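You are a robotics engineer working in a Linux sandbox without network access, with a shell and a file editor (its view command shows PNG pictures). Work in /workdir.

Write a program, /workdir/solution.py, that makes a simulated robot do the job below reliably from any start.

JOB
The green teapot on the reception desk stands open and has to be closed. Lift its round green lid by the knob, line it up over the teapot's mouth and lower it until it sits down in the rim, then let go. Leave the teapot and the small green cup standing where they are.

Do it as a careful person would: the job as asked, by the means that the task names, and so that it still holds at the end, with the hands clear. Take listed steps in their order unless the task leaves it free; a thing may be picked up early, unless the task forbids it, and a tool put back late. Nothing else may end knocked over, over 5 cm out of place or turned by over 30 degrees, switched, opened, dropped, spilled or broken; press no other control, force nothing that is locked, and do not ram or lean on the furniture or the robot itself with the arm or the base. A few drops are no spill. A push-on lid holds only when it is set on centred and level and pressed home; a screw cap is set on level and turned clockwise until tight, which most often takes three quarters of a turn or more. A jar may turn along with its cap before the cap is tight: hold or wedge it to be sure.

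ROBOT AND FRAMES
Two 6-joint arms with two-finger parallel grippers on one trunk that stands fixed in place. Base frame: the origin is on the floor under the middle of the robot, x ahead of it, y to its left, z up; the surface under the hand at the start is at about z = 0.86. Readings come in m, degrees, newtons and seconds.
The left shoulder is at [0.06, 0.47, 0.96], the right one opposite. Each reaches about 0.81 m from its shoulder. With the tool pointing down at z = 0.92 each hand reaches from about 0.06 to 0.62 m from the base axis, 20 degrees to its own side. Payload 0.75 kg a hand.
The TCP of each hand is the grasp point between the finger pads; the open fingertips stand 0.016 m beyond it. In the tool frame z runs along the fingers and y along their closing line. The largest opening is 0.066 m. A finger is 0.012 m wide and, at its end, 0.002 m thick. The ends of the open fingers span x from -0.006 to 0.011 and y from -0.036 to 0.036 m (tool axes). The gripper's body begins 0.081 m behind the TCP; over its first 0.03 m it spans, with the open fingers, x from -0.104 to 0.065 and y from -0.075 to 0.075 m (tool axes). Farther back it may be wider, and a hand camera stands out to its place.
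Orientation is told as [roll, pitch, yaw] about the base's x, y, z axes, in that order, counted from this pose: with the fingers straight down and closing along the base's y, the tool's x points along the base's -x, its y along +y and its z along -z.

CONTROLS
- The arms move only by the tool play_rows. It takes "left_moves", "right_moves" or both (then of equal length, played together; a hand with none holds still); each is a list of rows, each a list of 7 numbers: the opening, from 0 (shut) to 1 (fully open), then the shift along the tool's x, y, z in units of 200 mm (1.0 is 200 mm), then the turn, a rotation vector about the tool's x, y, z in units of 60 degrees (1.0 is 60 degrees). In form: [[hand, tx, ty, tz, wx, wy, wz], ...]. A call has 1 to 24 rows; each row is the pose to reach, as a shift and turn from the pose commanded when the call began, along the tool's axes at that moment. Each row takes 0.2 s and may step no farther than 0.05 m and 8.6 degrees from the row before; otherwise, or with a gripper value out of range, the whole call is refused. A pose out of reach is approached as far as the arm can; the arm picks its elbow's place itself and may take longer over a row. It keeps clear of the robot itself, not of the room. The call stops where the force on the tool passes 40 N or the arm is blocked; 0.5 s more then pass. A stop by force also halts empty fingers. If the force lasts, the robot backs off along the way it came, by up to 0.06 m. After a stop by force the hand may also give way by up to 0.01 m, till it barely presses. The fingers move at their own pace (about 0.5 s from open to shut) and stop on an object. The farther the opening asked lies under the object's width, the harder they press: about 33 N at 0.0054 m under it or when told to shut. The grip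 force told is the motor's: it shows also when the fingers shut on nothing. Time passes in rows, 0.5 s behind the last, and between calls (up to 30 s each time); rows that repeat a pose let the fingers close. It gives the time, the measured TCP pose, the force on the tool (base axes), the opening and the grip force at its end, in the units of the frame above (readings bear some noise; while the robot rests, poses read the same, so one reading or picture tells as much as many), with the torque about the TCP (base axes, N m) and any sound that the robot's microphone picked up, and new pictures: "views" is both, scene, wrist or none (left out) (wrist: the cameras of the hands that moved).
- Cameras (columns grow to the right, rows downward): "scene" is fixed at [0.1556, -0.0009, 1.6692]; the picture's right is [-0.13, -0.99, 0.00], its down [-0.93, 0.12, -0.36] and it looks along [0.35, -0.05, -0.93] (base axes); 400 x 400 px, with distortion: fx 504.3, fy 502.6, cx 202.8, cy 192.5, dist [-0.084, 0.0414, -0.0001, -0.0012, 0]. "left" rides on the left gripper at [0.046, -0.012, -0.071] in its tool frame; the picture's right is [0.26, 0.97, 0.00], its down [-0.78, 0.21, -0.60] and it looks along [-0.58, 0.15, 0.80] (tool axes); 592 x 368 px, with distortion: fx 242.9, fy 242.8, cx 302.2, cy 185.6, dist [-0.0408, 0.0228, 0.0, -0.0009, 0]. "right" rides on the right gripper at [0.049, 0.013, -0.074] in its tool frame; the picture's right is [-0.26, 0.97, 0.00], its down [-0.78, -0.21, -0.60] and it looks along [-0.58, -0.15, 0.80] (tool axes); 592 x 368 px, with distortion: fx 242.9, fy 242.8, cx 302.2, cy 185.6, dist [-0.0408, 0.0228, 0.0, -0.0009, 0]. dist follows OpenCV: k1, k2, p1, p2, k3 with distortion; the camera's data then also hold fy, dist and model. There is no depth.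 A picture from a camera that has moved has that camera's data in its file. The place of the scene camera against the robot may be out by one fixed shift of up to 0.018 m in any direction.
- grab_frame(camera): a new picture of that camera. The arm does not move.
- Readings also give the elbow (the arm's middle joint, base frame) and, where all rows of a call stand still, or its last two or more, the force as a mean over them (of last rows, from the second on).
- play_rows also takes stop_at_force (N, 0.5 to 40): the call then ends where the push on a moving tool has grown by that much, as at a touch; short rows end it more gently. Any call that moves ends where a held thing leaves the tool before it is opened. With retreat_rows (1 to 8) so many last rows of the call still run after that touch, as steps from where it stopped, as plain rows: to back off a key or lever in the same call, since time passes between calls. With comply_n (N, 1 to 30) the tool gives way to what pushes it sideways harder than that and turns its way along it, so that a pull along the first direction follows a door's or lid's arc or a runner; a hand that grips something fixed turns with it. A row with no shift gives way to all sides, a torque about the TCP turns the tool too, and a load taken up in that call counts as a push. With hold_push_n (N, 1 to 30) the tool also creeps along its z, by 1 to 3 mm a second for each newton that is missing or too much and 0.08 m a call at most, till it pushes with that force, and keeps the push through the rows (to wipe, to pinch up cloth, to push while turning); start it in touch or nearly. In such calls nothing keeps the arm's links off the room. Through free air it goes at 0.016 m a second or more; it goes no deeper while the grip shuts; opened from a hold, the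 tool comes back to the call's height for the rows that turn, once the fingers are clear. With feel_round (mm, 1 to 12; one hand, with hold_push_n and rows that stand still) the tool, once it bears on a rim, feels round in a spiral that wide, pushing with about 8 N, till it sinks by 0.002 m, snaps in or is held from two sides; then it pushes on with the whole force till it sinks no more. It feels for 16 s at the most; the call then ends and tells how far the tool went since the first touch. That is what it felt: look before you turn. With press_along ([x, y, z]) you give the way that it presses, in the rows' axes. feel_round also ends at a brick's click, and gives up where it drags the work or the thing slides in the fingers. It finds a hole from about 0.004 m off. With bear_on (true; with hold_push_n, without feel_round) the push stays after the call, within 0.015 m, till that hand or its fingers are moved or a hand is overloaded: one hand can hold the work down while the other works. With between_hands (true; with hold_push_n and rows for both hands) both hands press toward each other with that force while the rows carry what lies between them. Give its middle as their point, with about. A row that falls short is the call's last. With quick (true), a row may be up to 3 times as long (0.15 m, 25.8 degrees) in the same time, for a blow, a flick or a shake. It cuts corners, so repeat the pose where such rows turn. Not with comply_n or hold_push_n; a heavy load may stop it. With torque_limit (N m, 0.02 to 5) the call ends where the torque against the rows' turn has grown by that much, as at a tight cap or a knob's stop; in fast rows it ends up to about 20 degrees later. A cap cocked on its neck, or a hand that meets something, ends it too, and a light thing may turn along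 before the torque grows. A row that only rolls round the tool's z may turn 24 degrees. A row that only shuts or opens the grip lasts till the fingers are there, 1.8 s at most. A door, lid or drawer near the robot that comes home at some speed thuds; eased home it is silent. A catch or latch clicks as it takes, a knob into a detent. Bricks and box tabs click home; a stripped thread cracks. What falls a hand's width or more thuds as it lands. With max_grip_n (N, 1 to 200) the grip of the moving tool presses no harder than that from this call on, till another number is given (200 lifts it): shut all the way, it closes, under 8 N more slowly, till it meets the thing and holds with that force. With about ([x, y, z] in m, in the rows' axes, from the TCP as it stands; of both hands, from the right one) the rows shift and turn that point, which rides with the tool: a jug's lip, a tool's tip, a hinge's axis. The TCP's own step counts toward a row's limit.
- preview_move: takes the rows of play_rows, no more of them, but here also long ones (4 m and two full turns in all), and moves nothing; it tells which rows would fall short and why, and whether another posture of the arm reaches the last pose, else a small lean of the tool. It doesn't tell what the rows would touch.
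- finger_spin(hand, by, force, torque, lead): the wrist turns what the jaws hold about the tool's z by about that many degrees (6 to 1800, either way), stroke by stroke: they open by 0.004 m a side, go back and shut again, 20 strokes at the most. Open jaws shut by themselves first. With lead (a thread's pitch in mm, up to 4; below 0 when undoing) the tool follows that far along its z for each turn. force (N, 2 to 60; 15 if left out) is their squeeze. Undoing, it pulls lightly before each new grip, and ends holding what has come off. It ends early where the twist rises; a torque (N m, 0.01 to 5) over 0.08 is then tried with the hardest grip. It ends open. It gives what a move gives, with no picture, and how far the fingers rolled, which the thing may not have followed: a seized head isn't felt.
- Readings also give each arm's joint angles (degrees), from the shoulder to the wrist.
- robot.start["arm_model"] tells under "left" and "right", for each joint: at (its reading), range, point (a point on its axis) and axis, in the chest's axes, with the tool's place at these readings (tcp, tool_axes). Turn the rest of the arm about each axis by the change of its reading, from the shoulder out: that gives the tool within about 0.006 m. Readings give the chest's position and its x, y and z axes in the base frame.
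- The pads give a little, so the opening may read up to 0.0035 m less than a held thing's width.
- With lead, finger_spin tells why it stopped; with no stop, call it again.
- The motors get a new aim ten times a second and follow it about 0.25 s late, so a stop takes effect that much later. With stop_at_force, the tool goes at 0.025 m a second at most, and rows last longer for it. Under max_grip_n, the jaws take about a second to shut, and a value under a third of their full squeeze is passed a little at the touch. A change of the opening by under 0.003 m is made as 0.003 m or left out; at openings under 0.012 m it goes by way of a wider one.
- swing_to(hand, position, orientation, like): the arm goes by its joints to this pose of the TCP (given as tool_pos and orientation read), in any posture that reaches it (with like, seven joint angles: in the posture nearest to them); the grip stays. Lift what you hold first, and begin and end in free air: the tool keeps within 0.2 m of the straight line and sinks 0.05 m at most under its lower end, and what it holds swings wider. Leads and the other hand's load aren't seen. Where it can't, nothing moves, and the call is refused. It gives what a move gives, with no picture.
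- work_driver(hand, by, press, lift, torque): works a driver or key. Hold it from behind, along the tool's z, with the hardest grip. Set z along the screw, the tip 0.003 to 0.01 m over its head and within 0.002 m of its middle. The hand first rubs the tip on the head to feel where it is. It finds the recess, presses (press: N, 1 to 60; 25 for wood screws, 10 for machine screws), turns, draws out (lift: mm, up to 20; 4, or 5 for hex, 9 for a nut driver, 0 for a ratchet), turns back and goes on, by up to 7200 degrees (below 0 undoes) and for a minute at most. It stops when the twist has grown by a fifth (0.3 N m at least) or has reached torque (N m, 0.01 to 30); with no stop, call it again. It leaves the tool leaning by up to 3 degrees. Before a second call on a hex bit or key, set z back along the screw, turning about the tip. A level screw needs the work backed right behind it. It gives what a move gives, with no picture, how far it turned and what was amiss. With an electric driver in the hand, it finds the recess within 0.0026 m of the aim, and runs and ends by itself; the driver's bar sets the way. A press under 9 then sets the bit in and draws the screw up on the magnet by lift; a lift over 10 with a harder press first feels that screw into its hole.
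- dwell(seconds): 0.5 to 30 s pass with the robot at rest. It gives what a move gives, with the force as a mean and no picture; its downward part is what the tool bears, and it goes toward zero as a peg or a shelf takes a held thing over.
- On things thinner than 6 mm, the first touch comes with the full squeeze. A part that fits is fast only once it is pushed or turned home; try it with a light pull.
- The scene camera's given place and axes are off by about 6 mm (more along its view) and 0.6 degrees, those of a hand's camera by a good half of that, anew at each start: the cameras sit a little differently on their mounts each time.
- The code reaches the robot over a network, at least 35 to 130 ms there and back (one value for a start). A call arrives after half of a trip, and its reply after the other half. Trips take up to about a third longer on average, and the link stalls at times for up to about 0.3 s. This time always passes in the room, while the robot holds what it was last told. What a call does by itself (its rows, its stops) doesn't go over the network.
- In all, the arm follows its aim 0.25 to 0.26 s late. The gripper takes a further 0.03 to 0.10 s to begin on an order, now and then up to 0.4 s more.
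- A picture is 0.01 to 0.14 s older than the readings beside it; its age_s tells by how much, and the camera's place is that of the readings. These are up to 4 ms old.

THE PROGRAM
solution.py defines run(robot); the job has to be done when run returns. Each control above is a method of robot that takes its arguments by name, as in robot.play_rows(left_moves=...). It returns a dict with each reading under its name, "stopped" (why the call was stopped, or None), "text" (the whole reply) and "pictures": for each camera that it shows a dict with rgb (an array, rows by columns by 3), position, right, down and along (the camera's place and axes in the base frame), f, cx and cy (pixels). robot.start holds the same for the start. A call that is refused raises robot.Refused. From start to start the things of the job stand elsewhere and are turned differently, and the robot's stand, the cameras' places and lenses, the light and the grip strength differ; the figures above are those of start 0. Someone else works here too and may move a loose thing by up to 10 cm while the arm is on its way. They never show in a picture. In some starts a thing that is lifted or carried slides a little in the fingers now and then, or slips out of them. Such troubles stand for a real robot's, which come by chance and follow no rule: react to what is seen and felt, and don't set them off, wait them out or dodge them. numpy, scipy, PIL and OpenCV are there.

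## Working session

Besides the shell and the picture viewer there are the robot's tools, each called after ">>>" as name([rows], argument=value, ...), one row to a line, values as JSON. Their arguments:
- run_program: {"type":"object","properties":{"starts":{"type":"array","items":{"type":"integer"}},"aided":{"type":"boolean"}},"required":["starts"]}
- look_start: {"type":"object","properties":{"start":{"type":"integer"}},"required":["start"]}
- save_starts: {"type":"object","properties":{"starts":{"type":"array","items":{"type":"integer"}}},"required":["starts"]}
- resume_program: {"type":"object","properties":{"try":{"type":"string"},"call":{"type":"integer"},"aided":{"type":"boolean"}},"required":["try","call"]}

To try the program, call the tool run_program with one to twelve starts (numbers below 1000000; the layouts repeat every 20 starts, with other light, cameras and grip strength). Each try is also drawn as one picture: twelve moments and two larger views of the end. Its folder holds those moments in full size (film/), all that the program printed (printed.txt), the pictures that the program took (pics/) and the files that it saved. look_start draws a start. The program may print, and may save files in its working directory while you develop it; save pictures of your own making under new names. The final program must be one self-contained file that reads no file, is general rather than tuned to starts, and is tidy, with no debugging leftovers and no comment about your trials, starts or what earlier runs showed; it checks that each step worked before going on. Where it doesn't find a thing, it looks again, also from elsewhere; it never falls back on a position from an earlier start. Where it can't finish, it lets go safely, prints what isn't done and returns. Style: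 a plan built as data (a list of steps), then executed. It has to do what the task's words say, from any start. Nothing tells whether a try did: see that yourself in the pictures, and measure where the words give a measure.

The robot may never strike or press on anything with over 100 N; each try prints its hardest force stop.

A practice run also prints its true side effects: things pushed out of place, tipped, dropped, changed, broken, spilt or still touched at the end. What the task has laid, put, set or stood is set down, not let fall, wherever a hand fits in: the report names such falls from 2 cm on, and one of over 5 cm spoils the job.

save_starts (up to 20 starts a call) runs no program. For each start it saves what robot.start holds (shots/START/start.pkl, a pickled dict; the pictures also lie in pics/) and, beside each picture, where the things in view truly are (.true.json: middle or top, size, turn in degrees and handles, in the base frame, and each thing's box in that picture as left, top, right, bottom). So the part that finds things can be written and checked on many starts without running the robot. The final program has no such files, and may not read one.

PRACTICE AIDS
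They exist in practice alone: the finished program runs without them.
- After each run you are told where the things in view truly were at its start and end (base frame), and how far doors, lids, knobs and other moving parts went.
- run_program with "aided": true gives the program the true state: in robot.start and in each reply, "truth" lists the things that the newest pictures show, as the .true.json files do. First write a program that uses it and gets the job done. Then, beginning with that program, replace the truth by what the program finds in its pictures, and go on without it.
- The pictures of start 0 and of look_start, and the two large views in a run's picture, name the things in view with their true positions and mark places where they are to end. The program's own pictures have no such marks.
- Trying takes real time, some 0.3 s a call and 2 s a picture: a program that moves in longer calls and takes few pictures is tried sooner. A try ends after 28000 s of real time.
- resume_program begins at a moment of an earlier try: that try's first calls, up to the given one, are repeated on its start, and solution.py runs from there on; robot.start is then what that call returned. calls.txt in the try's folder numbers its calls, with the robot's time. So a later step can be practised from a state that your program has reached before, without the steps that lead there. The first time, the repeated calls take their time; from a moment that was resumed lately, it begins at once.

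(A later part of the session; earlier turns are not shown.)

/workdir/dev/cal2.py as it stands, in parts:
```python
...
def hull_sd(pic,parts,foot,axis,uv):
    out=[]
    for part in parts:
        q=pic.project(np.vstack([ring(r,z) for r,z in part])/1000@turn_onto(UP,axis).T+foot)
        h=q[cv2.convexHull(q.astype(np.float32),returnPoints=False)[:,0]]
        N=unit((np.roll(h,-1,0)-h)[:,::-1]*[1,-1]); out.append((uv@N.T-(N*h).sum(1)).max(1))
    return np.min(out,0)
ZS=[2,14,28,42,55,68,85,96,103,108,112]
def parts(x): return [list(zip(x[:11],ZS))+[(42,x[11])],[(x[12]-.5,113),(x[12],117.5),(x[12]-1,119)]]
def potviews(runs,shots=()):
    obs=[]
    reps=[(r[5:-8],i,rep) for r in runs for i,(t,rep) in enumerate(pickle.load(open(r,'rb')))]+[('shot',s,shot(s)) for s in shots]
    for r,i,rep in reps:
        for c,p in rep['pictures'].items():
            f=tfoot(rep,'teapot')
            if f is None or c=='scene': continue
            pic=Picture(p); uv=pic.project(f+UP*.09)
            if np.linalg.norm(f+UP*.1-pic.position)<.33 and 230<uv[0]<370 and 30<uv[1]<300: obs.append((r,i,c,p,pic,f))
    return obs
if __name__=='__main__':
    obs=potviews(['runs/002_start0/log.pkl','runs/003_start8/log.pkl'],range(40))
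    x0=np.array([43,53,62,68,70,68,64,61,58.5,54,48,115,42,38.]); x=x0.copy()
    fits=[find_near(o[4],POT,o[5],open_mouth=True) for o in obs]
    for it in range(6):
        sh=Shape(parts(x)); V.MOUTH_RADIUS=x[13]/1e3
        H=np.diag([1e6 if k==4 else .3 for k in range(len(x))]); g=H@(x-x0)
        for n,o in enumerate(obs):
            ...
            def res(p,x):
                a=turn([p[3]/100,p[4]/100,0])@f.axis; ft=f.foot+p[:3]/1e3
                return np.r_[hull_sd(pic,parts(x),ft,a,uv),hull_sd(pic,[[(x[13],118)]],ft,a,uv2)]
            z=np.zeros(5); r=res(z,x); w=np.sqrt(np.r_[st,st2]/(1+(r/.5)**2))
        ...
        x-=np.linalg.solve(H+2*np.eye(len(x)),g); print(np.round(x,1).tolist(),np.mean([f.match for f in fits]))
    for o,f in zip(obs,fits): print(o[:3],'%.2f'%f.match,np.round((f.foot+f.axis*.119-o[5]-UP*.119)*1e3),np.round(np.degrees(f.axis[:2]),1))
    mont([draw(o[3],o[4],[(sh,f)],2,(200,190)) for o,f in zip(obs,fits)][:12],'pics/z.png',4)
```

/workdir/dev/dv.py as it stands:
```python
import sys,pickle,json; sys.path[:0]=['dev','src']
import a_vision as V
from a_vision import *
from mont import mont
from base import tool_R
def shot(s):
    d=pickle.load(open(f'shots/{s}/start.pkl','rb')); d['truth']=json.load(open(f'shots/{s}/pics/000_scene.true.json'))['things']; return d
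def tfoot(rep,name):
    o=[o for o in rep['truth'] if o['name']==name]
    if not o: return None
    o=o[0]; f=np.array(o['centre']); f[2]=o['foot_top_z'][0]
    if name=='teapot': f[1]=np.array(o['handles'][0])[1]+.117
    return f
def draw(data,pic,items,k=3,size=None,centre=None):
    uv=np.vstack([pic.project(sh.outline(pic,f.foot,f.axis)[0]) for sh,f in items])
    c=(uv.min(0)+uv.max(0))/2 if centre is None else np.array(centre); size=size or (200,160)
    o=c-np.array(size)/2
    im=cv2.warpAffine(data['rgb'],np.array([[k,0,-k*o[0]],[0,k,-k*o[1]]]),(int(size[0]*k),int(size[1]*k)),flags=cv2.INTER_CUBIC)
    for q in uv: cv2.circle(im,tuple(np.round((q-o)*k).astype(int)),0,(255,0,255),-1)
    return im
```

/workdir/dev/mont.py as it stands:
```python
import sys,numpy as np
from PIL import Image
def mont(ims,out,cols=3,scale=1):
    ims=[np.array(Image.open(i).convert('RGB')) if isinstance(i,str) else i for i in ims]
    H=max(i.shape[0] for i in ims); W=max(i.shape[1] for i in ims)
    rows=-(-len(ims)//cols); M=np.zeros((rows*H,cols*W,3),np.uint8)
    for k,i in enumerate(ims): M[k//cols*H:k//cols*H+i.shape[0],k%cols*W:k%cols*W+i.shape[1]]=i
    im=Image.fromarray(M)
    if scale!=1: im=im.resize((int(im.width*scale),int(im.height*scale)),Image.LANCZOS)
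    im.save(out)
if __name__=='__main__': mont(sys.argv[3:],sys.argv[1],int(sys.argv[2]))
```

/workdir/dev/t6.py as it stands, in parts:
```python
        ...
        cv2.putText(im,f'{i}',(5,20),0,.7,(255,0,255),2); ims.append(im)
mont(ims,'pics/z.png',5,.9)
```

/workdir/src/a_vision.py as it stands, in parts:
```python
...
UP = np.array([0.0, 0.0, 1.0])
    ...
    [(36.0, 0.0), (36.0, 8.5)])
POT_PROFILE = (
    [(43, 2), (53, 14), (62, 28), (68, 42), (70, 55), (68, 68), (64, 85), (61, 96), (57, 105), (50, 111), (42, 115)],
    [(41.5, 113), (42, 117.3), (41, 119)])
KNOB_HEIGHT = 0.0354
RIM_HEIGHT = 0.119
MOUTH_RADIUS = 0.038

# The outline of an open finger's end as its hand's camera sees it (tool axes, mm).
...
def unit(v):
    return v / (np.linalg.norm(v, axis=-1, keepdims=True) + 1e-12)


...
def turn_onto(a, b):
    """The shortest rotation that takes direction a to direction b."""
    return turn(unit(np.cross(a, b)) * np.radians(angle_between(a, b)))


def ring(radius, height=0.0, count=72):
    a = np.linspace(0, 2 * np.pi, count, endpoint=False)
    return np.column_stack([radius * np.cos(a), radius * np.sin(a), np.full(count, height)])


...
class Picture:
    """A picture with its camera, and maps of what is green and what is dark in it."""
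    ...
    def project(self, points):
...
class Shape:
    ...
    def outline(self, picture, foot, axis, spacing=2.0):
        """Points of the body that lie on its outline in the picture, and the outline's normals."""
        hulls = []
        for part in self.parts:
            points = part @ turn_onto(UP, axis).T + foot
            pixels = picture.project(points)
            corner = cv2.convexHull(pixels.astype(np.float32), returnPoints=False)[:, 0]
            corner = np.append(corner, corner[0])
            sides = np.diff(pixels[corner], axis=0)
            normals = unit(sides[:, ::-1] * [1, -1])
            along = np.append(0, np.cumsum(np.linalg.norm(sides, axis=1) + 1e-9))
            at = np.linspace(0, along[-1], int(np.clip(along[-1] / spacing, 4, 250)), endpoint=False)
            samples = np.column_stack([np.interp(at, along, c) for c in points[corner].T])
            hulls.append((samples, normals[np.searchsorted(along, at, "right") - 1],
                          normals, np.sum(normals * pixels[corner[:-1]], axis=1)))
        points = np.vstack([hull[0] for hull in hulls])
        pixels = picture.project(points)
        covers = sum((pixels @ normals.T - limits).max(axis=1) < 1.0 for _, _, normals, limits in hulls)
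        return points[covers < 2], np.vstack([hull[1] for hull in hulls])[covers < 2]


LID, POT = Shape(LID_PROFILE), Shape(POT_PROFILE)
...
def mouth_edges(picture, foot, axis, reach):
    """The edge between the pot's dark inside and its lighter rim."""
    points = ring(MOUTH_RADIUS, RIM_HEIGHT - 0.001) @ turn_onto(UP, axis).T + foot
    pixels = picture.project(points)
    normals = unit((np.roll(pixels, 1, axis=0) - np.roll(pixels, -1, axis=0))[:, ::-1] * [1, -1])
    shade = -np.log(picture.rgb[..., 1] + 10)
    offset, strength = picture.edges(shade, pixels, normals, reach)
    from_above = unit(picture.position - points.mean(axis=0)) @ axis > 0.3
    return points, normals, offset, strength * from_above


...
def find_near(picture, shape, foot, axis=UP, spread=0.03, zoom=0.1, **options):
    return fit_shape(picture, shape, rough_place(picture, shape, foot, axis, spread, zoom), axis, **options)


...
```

>>> run_program(starts=[28], aided=true)

```text
start 28: the program ran to its end; ended at 116 s after 103 calls; force stops 0; side effects: teapot lid is still touched; picture: runs/007_start28/film.png
truly, at the start (base frame, m): teapot lid middle [0.39, -0.15, 0.88], turned -90.0 degrees; teapot middle [0.46, 0.054, 0.919], turned -90.0 degrees; tea cup middle [0.31, -0.01, 0.888], turned -90.0 degrees; visit card middle [0.3, 0.26, 0.86], turned -87.0 degrees; card terminal cancel button middle [0.525, -0.174, 0.898], slid to -0.0 (shut 0.0, open 0.003); card terminal enter button middle [0.525, -0.226, 0.898], slid to -0.0 (shut 0.0, open 0.003); card terminal facial key middle [0.56, -0.174, 0.898], slid to -0.0 (shut 0.0, open 0.003); card terminal lash key middle [0.56, -0.2, 0.898], slid to -0.0 (shut 0.0, open 0.003); card terminal nails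 key middle [0.56, -0.226, 0.898], slid to -0.0 (shut 0.0, open 0.003); loyalty stamp middle [0.44, 0.32, 0.899], turned -90.0 degrees; card terminal middle [0.6, -0.2, 0.878], turned -90.0 degrees; visit card middle [0.3, 0.42, 0.86], turned -90.0 degrees; gift card middle [0.6, 0.02, 0.86], turned -85.0 degrees; till one key middle [0.49, -0.545, 1.021], slid to -0.0 (shut 0.0, open 0.002); treatment timer start button middle [0.643, 0.202, 0.887], slid to -0.0 (shut 0.0, open 0.003); ink pad middle [0.46, 0.46, 0.868], turned -90.0 degrees
truly, at the end (base frame, m): teapot lid middle [0.454, 0.055, 1.001], turned -47.0 degrees; teapot middle [0.46, 0.053, 0.919], turned -91.0 degrees; tea cup middle [0.31, -0.01, 0.888], turned -90.0 degrees; visit card middle [0.3, 0.26, 0.86], turned -87.0 degrees; gift card middle [0.6, 0.02, 0.86], turned -85.0 degrees; loyalty stamp middle [0.44, 0.32, 0.899], turned -90.0 degrees; card terminal cancel button middle [0.525, -0.174, 0.898], slid to -0.0 (shut 0.0, open 0.003); card terminal facial key middle [0.56, -0.174, 0.898], slid to -0.0 (shut 0.0, open 0.003); treatment timer start button middle [0.643, 0.202, 0.887], slid to -0.0 (shut 0.0, open 0.003); card terminal lash key middle [0.56, -0.2, 0.898], slid to -0.0 (shut 0.0, open 0.003); card terminal enter button middle [0.525, -0.226, 0.898], slid to -0.0 (shut 0.0, open 0.003); treatment timer middle [0.66, 0.23, 0.872], turned -90.0 degrees; timer minutes dial middle [0.66, 0.252, 0.894], turned to 0.0 degrees (shut 0.0, open 180.0); card terminal nails key middle [0.56, -0.226, 0.898], slid to -0.0 (shut 0.0, open 0.003); coin middle [0.73, 0.0, 0.865], turned -90.0 degrees; coin dish middle [0.73, 0.0, 0.866], turned -90.0 degrees
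truly, parts that move: card terminal cancel button slides from 0 (shut) to 3 (open) mm: -0 at the start, -0 to -0 on the way, -0 at the end; card terminal enter button slides from 0 (shut) to 3 (open) mm: -0 at the start, -0 to -0 on the way, -0 at the end; card terminal facial key slides from 0 (shut) to 3 (open) mm: -0 at the start, -0 to -0 on the way, -0 at the end; card terminal lash key slides from 0 (shut) to 3 (open) mm: -0 at the start, -0 to -0 on the way, -0 at the end; card terminal nails key slides from 0 (shut) to 3 (open) mm: -0 at the start, -0 to -0 on the way, -0 at the end; till one key slides from 0 (shut) to 2 (open) mm: -0 at the start, -0 to -0 on the way, -0 at the end; treatment timer start button slides from 0 (shut) to 3 (open) mm: -0 at the start, -0 to -0 on the way, -0 at the end; timer minutes dial turns from 0 (shut) to 180 (open) degrees: 0 at the start, 0 to 0 on the way, 0 at the end
4, 0.919] tcp [0.458, 0.048, 1.0451] F [-5.9, -6.2, -0.2] 0.0189
40 al lid [0.461, 0.05, 1.014] 3 [0.991, 1.036] [0.46, 0.049, 1.029] pot [0.46, 0.054, 0.919] tcp [0.4582, 0.0457, 1.0344] F [17.9, 25.8, 4.1] 0.0189
45 al lid [0.462, 0.051, 1.011] 3 [0.988, 1.034] [0.461, 0.051, 1.027] pot [0.46, 0.054, 0.919] tcp [0.4593, 0.0474, 1.0319] F [-1.7, -1.2, 3.8] 0.0189
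in [ 1.  -0.5  5. ] 3 pot [0.  0.5] -90.0 [18.2, 24.0, 2.5]
side [-1.   0.5  4. ] 3 pot [0.  0.5] -90.0 [18.3, 22.1, 2.0]
side [-1.   1.5  4. ] 3 pot [0.  0.5] -90.0 [15.2, 18.5, 0.0]
side [-2.   1.5  4. ] 3 pot [0.  0.5] -90.0 [19.6, 22.1, 2.0]
side [-2.   1.5  4. ] 3 pot [0.  0.5] -90.0 [15.4, 17.7, 0.1]
side [-4.   3.5  5. ] 3 pot [-0.  -0.5] -90.0 [7.1, 6.8, -4.5]
side [-3.   2.5  5. ] 3 pot [-0.  -0.5] -90.0 [16.2, 18.5, 0.9]
side [-3.   2.5  5. ] 3 pot [-0.  -0.5] -90.0 [10.3, 15.7, -1.9]
side [-2.   1.5  6. ] 3 pot [-0.  -0.5] -90.0 [11.3, 16.7, -1.4]
side [-1.   0.5  6. ] 3 pot [-0.  -0.5] -90.0 [11.5, 15.4, -1.1]
side [ 0.  -0.5  6. ] 3 pot [-0.  -0.5] -90.0 [14.6, 21.3, 2.2]
side [ 2.  -1.5  6. ] 3 pot [-0.  -0.5] -90.0 [13.6, 19.5, 0.9]
side [ 3.  -2.5  6. ] 3 pot [-0.  -0.5] -90.0 [14.5, 20.1, 2.6]
side [ 3.  -2.5  6. ] 3 pot [-0.  -0.5] -90.0 [10.7, 14.6, -0.3]
side [ 3.  -2.5  6. ] 3 pot [-0.  -0.5] -90.0 [6.7, 9.9, -4.3]
side [ 3.  -2.5  6. ] 3 pot [-0.  -0.5] -90.0 [12.3, 18.9, 0.2]
side [ 4.  -2.5  6. ] 3 pot [-0.  -0.5] -90.0 [14.0, 19.0, 1.3]
side [ 3.  -2.5  6. ] 3 pot [-0.  -0.5] -90.0 [6.7, 8.9, -4.7]
side [ 3.  -1.5  6. ] 3 pot [-0.  -0.5] -90.0 [10.9, 13.8, -2.3]
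up [ 2.  -0.5 16. ] 3 pot [-0.  -0.5] -90.0 [-0.7, -2.2, -10.2]
off [-2.   2.5 17. ] 3 pot [-0.  -0.5] -90.0 [-0.3, -1.6, -10.6]
dn [-1.   2.5 14. ] 3 pot [-0.  -0.5] -90.0 [5.1, 4.3, 6.9]
dn [-1.   2.5  7. ] 3 pot [-0.  -0.5] -90.0 [3.6, 4.3, 7.1]
dn [-1.   2.5  1. ] 3 pot [-0.  -0.5] -90.0 [4.9, 3.7, 7.8]
up [-2.   2.5 14. ] 2 pot [-0.  -0.5] -90.0 [0.0, -0.7, -10.9]
off [-4.   2.5 14. ] 2 pot [-0.  -0.5] -90.0 [-15.5, -22.2, -7.8]
dn [-3.   3.5 11. ] 2 pot [-0.  -0.5] -90.0 [4.5, 4.8, 6.6]
dn [-3.   2.5  6. ] 2 pot [-0.  -0.5] -90.0 [3.3, 4.1, 7.1]
dn [-2.   2.5  1. ] 2 pot [-0.  -0.5] -90.0 [4.9, 4.2, 9.0]
up [-3.   2.5 14. ] 2 pot [-0.  -0.5] -90.0 [-0.9, -2.0, -10.1]
off [-5.   3.5 13. ] 2 pot [-0.  -0.5] -90.0 [12.9, 16.0, -0.1]
dn [-5.   3.5  6. ] 2 pot [-0.  -0.5] -90.0 [3.0, 3.3, 6.5]
dn [-5.   4.5  6. ] 2 pot [-0.  -0.5] -90.0 [2.7, 2.8, 7.8]
dn [-4.   3.5  5. ] 4 pot [-0.   0.5] -90.0 [7.1, 7.2, 12.4]
```

```bash
cd /workdir; cat > dev/t2.py <<'EOF'
from dv import *
out=[]
L=pickle.load(open('runs/007_start28/log.pkl','rb'))
I=[i for i,(t,r) in enumerate(L) if 'left' in r['pictures'] and t=='over']; print(I)
for i in (I[5],I[3]):
    rep=L[i][1]; v=Picture(rep['pictures']['left']); l=[o for o in rep['truth'] if o['name']=='teapot lid'][0]
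    f=find_near(v,LID,np.array(l['centre'])-UP*.02); foot=np.array([.46,.05,.86])+f.foot+f.axis*.02-l['centre']; print(f,foot)
    d=foot-v.position; d[2]=0; d=unit(d); e=np.array([d[1],-d[0],0])
    a,z=np.meshgrid(np.arange(-80,80,.2),np.arange(170,10,-.2))
    uv=v.project(foot+a[...,None]*e/1e3+z[...,None]*[0,0,1e-3]).astype(np.float32)
    im=cv2.remap(rep['pictures']['left']['rgb'],uv[...,0],uv[...,1],cv2.INTER_CUBIC); im=(255*(im/255)**.7).astype(np.uint8); im[::50,::4]=(255,0,255); im[::4,::50]=(255,0,255); im[350,::2]=255; im[::2,400]=255
    out.append(im)
mont(out,'pics/z.png',2)
EOF
python3 dev/t2.py
```

```text
[38, 48, 50, 52, 54, 56, 58, 60, 62]
Fit(foot=array([0.46455209, 0.05120028, 0.98533487]), axis=array([-0.04470339, -0.07332885,  0.99630542]), match=np.float64(0.6879432624113475)) [0.46165802 0.0487337  0.85426098]
Fit(foot=array([0.46969596, 0.04955754, 0.98412318]), axis=array([-0.04596458, -0.04299582,  0.99801734]), match=np.float64(0.5488721804511278)) [0.46677667 0.04769762 0.85308353]
```

View /workdir/pics/z.png

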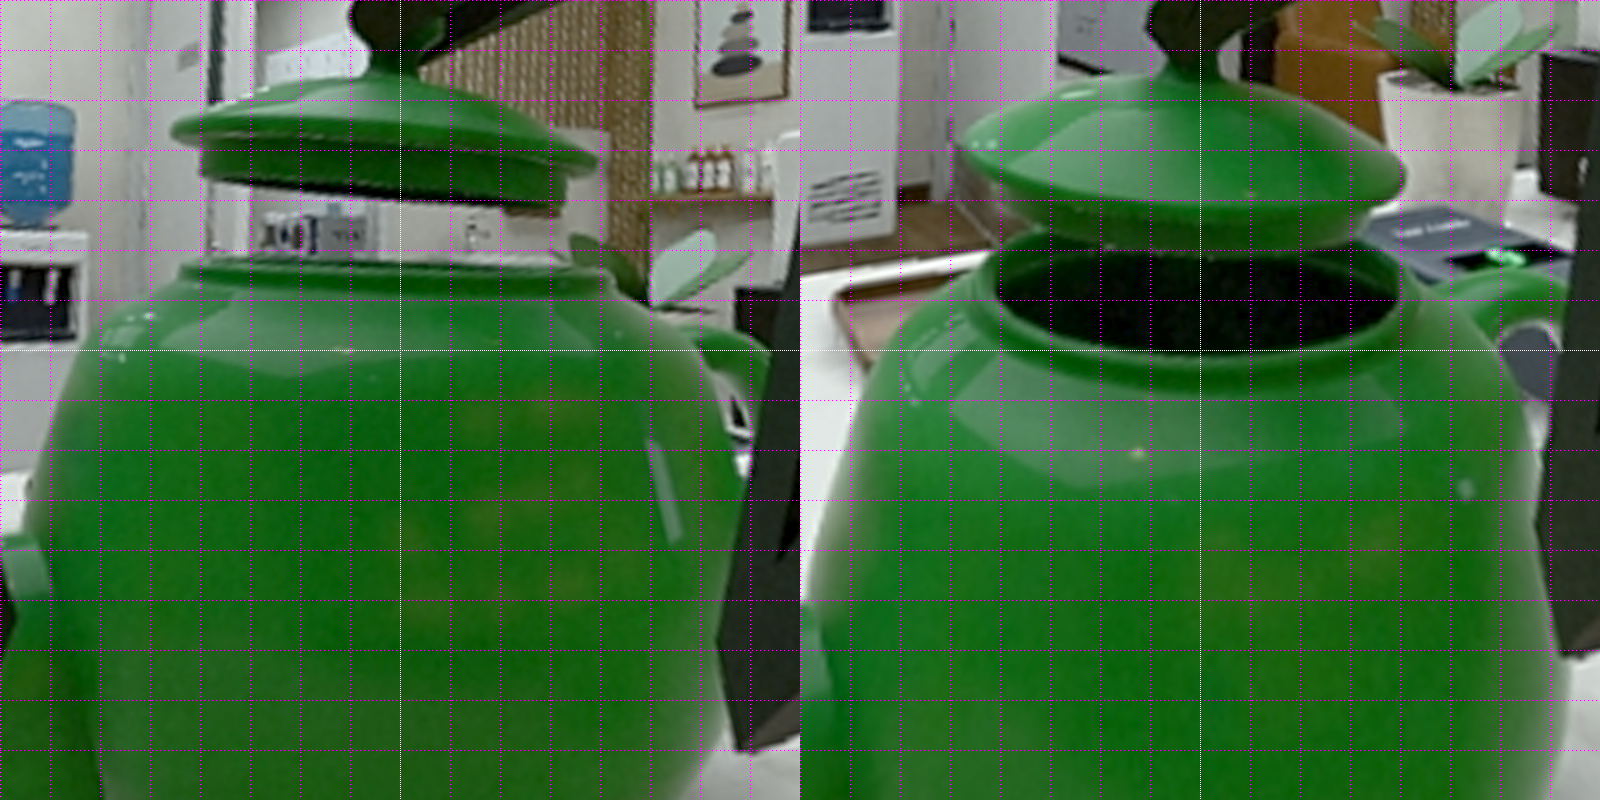

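```bash
cd /workdir; python3 - <<'EOF'
s=open('src/a_vision.py').read()
s=s.replace("RIM_HEIGHT = 0.119\nMOUTH_RADIUS = 0.038\n","RIM_HEIGHT = 0.117\nMOUTH_RADIUS = 0.040\nMOUTH_NEAR, MOUTH_FAR = 0.1168, 0.113  # heights at which the dark inside is seen to end\n")
s=s.replace("""    points = ring(MOUTH_RADIUS, RIM_HEIGHT - 0.001) @ turn_onto(UP, axis).T + foot
""","""    spokes = ring(1.0, count=100) @ turn_onto(UP, axis).T
    facing = spokes @ unit(picture.position - foot - axis * RIM_HEIGHT)
    points = foot + MOUTH_RADIUS * spokes + np.outer(np.interp(facing, [-0.6, 0.6], [MOUTH_FAR, MOUTH_NEAR]), axis)
""").replace("@ axis > 0.3","@ axis > 0.15")
open('src/a_vision.py','w').write(s)
s=open('dev/cal2.py').read()
s=s.replace("ZS=[2,14,28,42,55,68,85,96,103,108,112]","ZS=[3,14,28,42,56,70,85,95,101,106,110]")
s=s.replace("[(x[12]-.5,113),(x[12],117.5),(x[12]-1,119)]","[(x[12],111),(x[12],116),(x[12]-1,117)]")
s=s.replace("x0=np.array([43,53,62,68,70,68,64,61,58.5,54,48,115,42,38.])","x0=np.array([45,54,62,67,70,68.5,65,62,59,54.5,49,113,42.7,40,116.8,113])")
s=s.replace("V.MOUTH_RADIUS=x[13]/1e3","V.MOUTH_RADIUS,V.MOUTH_NEAR,V.MOUTH_FAR=x[13:]/1e3")
s=s.replace("1e6 if k==4 else .3","1e6 if k in(4,12) else 1")
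s=s.replace("hull_sd(pic,[[(x[13],118)]],ft,a,uv2)","msd(pic,x,ft,a,uv2)")
s=s.replace("ZS=","""def msd(pic,x,ft,a,uv):
    sp=ring(1.,count=100)@turn_onto(UP,a).T; fc=sp@unit(pic.position-ft-a*.117)
    q=pic.project(ft+x[13]/1e3*sp+np.outer(np.interp(fc,[-.6,.6],[x[15],x[14]]),a)/1e3); N=unit((np.roll(q,1,0)-np.roll(q,-1,0))[:,::-1]*[1,-1])
    return ((uv-q)*N).sum(1)
ZS=""",1)
s=s.replace("'runs/003_start8/log.pkl'],range(40))","'runs/003_start8/log.pkl','runs/006_start8/log.pkl','runs/007_start28/log.pkl'],range(40))")
s=s.replace("enumerate(pickle.load(open(r,'rb')))]","enumerate(pickle.load(open(r,'rb'))) if t not in('down','seated')]").replace("lean=1)","lean=3)")
s=s.replace("for o,f in zip(obs,fits): print","for o,f in zip(obs,fits): o[0]!='shot' and print").replace("[:12]","[11:31:2]").replace("'pics/z.png',4","'pics/z.png',5")
open('dev/cal2.py','w').write(s)
EOF
python3 dev/cal2.py
```

```text
[45.8, 54.3, 61.8, 66.7, 70.0, 68.9, 65.2, 62.4, 59.7, 55.3, 49.2, 113.2, 42.7, 39.4, 116.3, 115.6] 0.4793260690620658
[46.2, 54.4, 61.7, 66.5, 70.0, 69.1, 65.3, 62.6, 60.1, 55.9, 49.5, 113.4, 42.7, 39.3, 115.9, 116.7] 0.5602705257475659
[46.4, 54.4, 61.7, 66.4, 70.0, 69.2, 65.4, 62.7, 60.2, 56.1, 49.6, 113.5, 42.7, 39.3, 115.7, 117.3] 0.5897597717002364
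[46.5, 54.4, 61.6, 66.4, 70.0, 69.3, 65.4, 62.7, 60.2, 56.2, 49.7, 113.5, 42.7, 39.4, 115.4, 117.6] 0.6108069440322624
[46.6, 54.4, 61.6, 66.3, 70.0, 69.3, 65.4, 62.7, 60.3, 56.3, 49.8, 113.6, 42.7, 39.4, 115.1, 117.9] 0.6160818623196657
[46.6, 54.5, 61.5, 66.3, 70.0, 69.4, 65.5, 62.7, 60.3, 56.3, 49.7, 113.6, 42.7, 39.4, 115.0, 118.0] 0.6174145226367717
('002_start0', 14, 'left') 0.62 [  4. -18.  -7.] [3.  2.5]
('002_start0', 16, 'left') 0.45 [  6. -14.  -1.] [3.2 3.7]
('003_start8', 0, 'left') 0.71 [ 6. -4. -6.] [ 1.4 -1.6]
('003_start8', 3, 'left') 0.64 [-0. -4. -9.] [ 0.4 -2.4]
('003_start8', 5, 'left') 0.62 [-1. -9. -9.] [ 1.2 -3.4]
('003_start8', 7, 'left') 0.45 [ -8. -10.  -8.] [ 1.  -0.6]
('003_start8', 9, 'left') 0.39 [ -8. -13.  -6.] [-0.6  0.1]
('003_start8', 28, 'right') 0.47 [ 4.  4. -4.] [-1.   3.5]
('003_start8', 29, 'left') 0.41 [ -7. -14.  -6.] [ 0.3 -0.9]
('003_start8', 32, 'left') 0.41 [ -7. -14.  -7.] [ 0.2 -0.7]
('003_start8', 34, 'left') 0.27 [ -3. -17.   0.] [ 0.7 -1.5]
('006_start8', 0, 'left') 0.71 [ 6. -4. -6.] [ 1.4 -1.6]
('006_start8', 3, 'left') 0.75 [ 1. -4. -8.] [ 1.  -2.7]
('006_start8', 5, 'left') 0.77 [ 2. -6. -8.] [ 1.  -2.7]
('006_start8', 7, 'left') 0.74 [ 3. -9. -9.] [ 1.6 -3.2]
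('006_start8', 32, 'left') 0.74 [ 2. -9. -9.] [ 1.5 -3.1]
('006_start8', 45, 'left') 0.55 [ 1. -6. -8.] [ 0.7 -2.6]
('006_start8', 47, 'left') 0.55 [ 1. -8. -7.] [ 0.7 -2.7]
('006_start8', 49, 'left') 0.63 [  2. -10.  -8.] [ 1.1 -3.4]
('006_start8', 51, 'left') 0.36 [-2. -8. -8.] [-1.9 -0.8]
('007_start28', 3, 'left') 0.78 [ 4.  3. -7.] [ 1.1 -2.4]
('007_start28', 5, 'left') 0.77 [ 4.  1. -7.] [ 1.2 -2.5]
('007_start28', 7, 'left') 0.71 [ 6. -1. -8.] [ 1.8 -2.9]
('007_start28', 38, 'left') 0.73 [ 5. -1. -7.] [ 1.6 -2.7]
('007_start28', 48, 'left') 0.54 [ 4.  3. -6.] [ 1.  -2.2]
('007_start28', 50, 'left') 0.51 [ 5.  2. -6.] [ 1.  -2.2]
('007_start28', 52, 'left') 0.57 [ 5.  0. -6.] [ 1.1 -2.3]
('007_start28', 54, 'left') 0.57 [ 6. -2. -6.] [ 1.7 -3. ]
('007_start28', 56, 'left') 0.37 [ 2. -1. -6.] [-1.7 -1.1]
('007_start28', 58, 'left') 0.37 [ 4.  0. -2.] [-2. -2.]
('007_start28', 60, 'left') 0.37 [ 0. -4. -8.] [ 1.1 -1.8]
('007_start28', 62, 'left') 0.56 [ 6. -2. -6.] [ 1.8 -3.1]
```

```bash
cd /workdir; sed -i 's/42.7,40,116.8,113\]/42.7,39.5,116.3,116.3]/; s/k in(4,12)/k in(4,12,14,15)/; s/o\[0\]!=.shot. and print/0 and print/' dev/cal2.py; python3 dev/cal2.py | tail -1 > dev/potx.txt; cat dev/potx.txt; python3 - <<'EOF'
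import re
x=eval(open('dev/potx.txt').read().rsplit(']',1)[0]+']'); ZS=[3,14,28,42,56,70,85,95,101,106,110]
s=open('src/a_vision.py').read()
i=s.index('POT_PROFILE'); j=s.index('KNOB_HEIGHT')
P=list(zip(x[:11],ZS))+[(42.0,x[11])]
s=s[:i]+"POT_PROFILE = (\n    ["+", ".join(map(str,P[:6]))+",\n     "+", ".join(map(str,P[6:]))+"],\n    [(42.7, 111), (42.7, 116), (41.7, 117)])\n"+s[j:]
s=re.sub(r"MOUTH_RADIUS = .*\nMOUTH_NEAR.*\n","MOUTH_RADIUS = %.4f\n"%(x[13]/1e3),s)
i=s.index('    spokes = '); j=s.index('    pixels = picture.project(points)\n    normals = unit((np.roll')
s=s[:i]+"    points = ring(MOUTH_RADIUS, RIM_HEIGHT - 0.0007, 100) @ turn_onto(UP, axis).T + foot\n"+s[j:]
open('src/a_vision.py','w').write(s)
EOF
cat > dev/t7.py <<'EOF'
from dv import *
for r in ('006_start8','007_start28'):
    L=pickle.load(open(f'runs/{r}/log.pkl','rb'))
    for i,(t,rep) in enumerate(L):
        if 'left' not in rep['pictures'] or t not in('over','down','seated'): continue
        v=Picture(rep['pictures']['left']); T={o['name']:o for o in rep['truth']}; l=T['teapot lid']; P=T['teapot']
        c=np.array(P['centre']); c=c+(np.array(P['handles'][0])-c)*.0035/.1205; c[2]=.977
        f=find_near(v,LID,np.array(l['centre'])-UP*.02,spread=.02); p=find_near(v,POT,c-UP*.117,open_mouth=t=='over',lean=3)
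        rim=p.foot+p.axis*.117; W=turn_onto(p.axis,UP); d=W@(rim-v.position); el=np.degrees(np.arcsin(-unit(d)[2])); d[2]=0; d=unit(d); F=np.array([d,np.cross(UP,d),UP])
        e=F@(W@(f.foot+f.axis*.02-rim)-(l['centre']-c))
        print(r,i,t,'el %3.0f match %.2f %.2f'%(el,f.match,p.match),'err depth,lat,z',np.round(e*1e3,1),'tilt',np.round(np.degrees(F@W@f.axis)[:2],1),l['tilt'],'potax',np.round(np.degrees(F@p.axis)[:2],1))
EOF
python3 dev/t7.py
```

```text
[47.4, 55.0, 61.9, 66.6, 70.0, 69.4, 65.4, 62.8, 60.2, 55.9, 49.3, 113.5, 42.7, 39.5, 116.3, 116.3] 0.5804208435479673
006_start8 32 over el  18 match 0.57 0.69 err depth,lat,z [-0.6 -0.7  0.2] tilt [-0.9 -2.8] 3 potax [ 1.5 -1.6]
006_start8 45 over el  29 match 0.60 0.54 err depth,lat,z [-1.5 -0.1  0.3] tilt [-0.5 -3.2] 2 potax [ 1.1 -1.6]
006_start8 47 over el  19 match 0.52 0.53 err depth,lat,z [ 3.  -0.4 -1.6] tilt [-1.4 -2.7] 2 potax [ 0.7 -1.6]
006_start8 49 over el   9 match 0.59 0.39 err depth,lat,z [-0.9 -0.2  0.2] tilt [ 1.9 -2.1] 2 potax [ 1.3 -1.8]
006_start8 51 over el   1 match 0.77 0.35 err depth,lat,z [ 5.  -0.8  1.1] tilt [ 1.2 -2.3] 2 potax [-1.1 -1.7]
006_start8 76 down el   8 match 0.26 0.36 err depth,lat,z [13.7  2.  -0.9] tilt [10.2  4.4] 3 potax [-7.9 -4.3]
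006_start8 82 seated el   7 match 0.40 0.30 err depth,lat,z [27.5  1.4 -0.8] tilt [4.8 3.6] 0 potax [-6.5 -3.5]
006_start8 85 seated el  13 match 0.50 0.44 err depth,lat,z [7.3 0.1 0.2] tilt [-0.6 -0.5] 0 potax [-2.1 -2. ]
006_start8 87 seated el  20 match 0.39 0.49 err depth,lat,z [ 0.   0.7 -0.8] tilt [-1.8  1.4] 0 potax [-0.2 -2.3]
006_start8 89 seated el  30 match 0.45 0.64 err depth,lat,z [ 2.4  0.3 -0.6] tilt [0.3 1.4] 0 potax [ 0.  -2.2]
007_start28 38 over el  19 match 0.55 0.65 err depth,lat,z [-1.1  0.6  0. ] tilt [ 0.2 -3.5] 2 potax [ 1.3 -1.3]
007_start28 48 over el  36 match 0.65 0.54 err depth,lat,z [-1.6  0.6  0.5] tilt [-1.  -2.8] 3 potax [ 1.1 -1.3]
007_start28 50 over el  29 match 0.60 0.50 err depth,lat,z [-0.6  0.5 -0.3] tilt [-1.  -3.6] 3 potax [ 0.9 -1.3]
007_start28 52 over el  19 match 0.53 0.53 err depth,lat,z [ 3.8  0.3 -1.6] tilt [-1.7 -2.1] 3 potax [ 0.7 -1.4]
007_start28 54 over el   8 match 0.54 0.54 err depth,lat,z [-5.1 -0.1 -0.4] tilt [ 0.7 -2.5] 3 potax [ 1.5 -1.4]
007_start28 56 over el   3 match 0.68 0.36 err depth,lat,z [-1.   0.7  0.5] tilt [ 0.7 -3. ] 3 potax [-0.8 -2. ]
007_start28 58 over el   7 match 0.55 0.37 err depth,lat,z [-2.4  0.9  0.2] tilt [ 1.2 -2.4] 3 potax [-1.3 -1.8]
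007_start28 60 over el   5 match 0.57 0.34 err depth,lat,z [-5.8 -0.7 -0.8] tilt [ 1.1 -3.7] 3 potax [ 2.5 -0.1]
007_start28 62 over el  11 match 0.47 0.52 err depth,lat,z [-1.4  0.5  0.1] tilt [-0.6 -2.2] 3 potax [ 1.4 -1.6]
007_start28 64 down el  14 match 0.41 0.39 err depth,lat,z [ 2.2  0.8 -0.3] tilt [-0.6 -1.5] 3 potax [-1.1 -1.9]
007_start28 88 down el  15 match 0.40 0.38 err depth,lat,z [ 6.2 -1.5 -0.8] tilt [ 1.4 -2.6] 3 potax [-2.6 -0.3]
007_start28 95 down el  18 match 0.45 0.21 err depth,lat,z [12.3  0.1 -3.6] tilt [ 5.1 -0.4] 2 potax [-6.  -1.9]
007_start28 102 down el  13 match 0.38 0.36 err depth,lat,z [ 2.7  0.6 -1.1] tilt [-0.4 -0. ] 4 potax [-0.6 -1.4]
```

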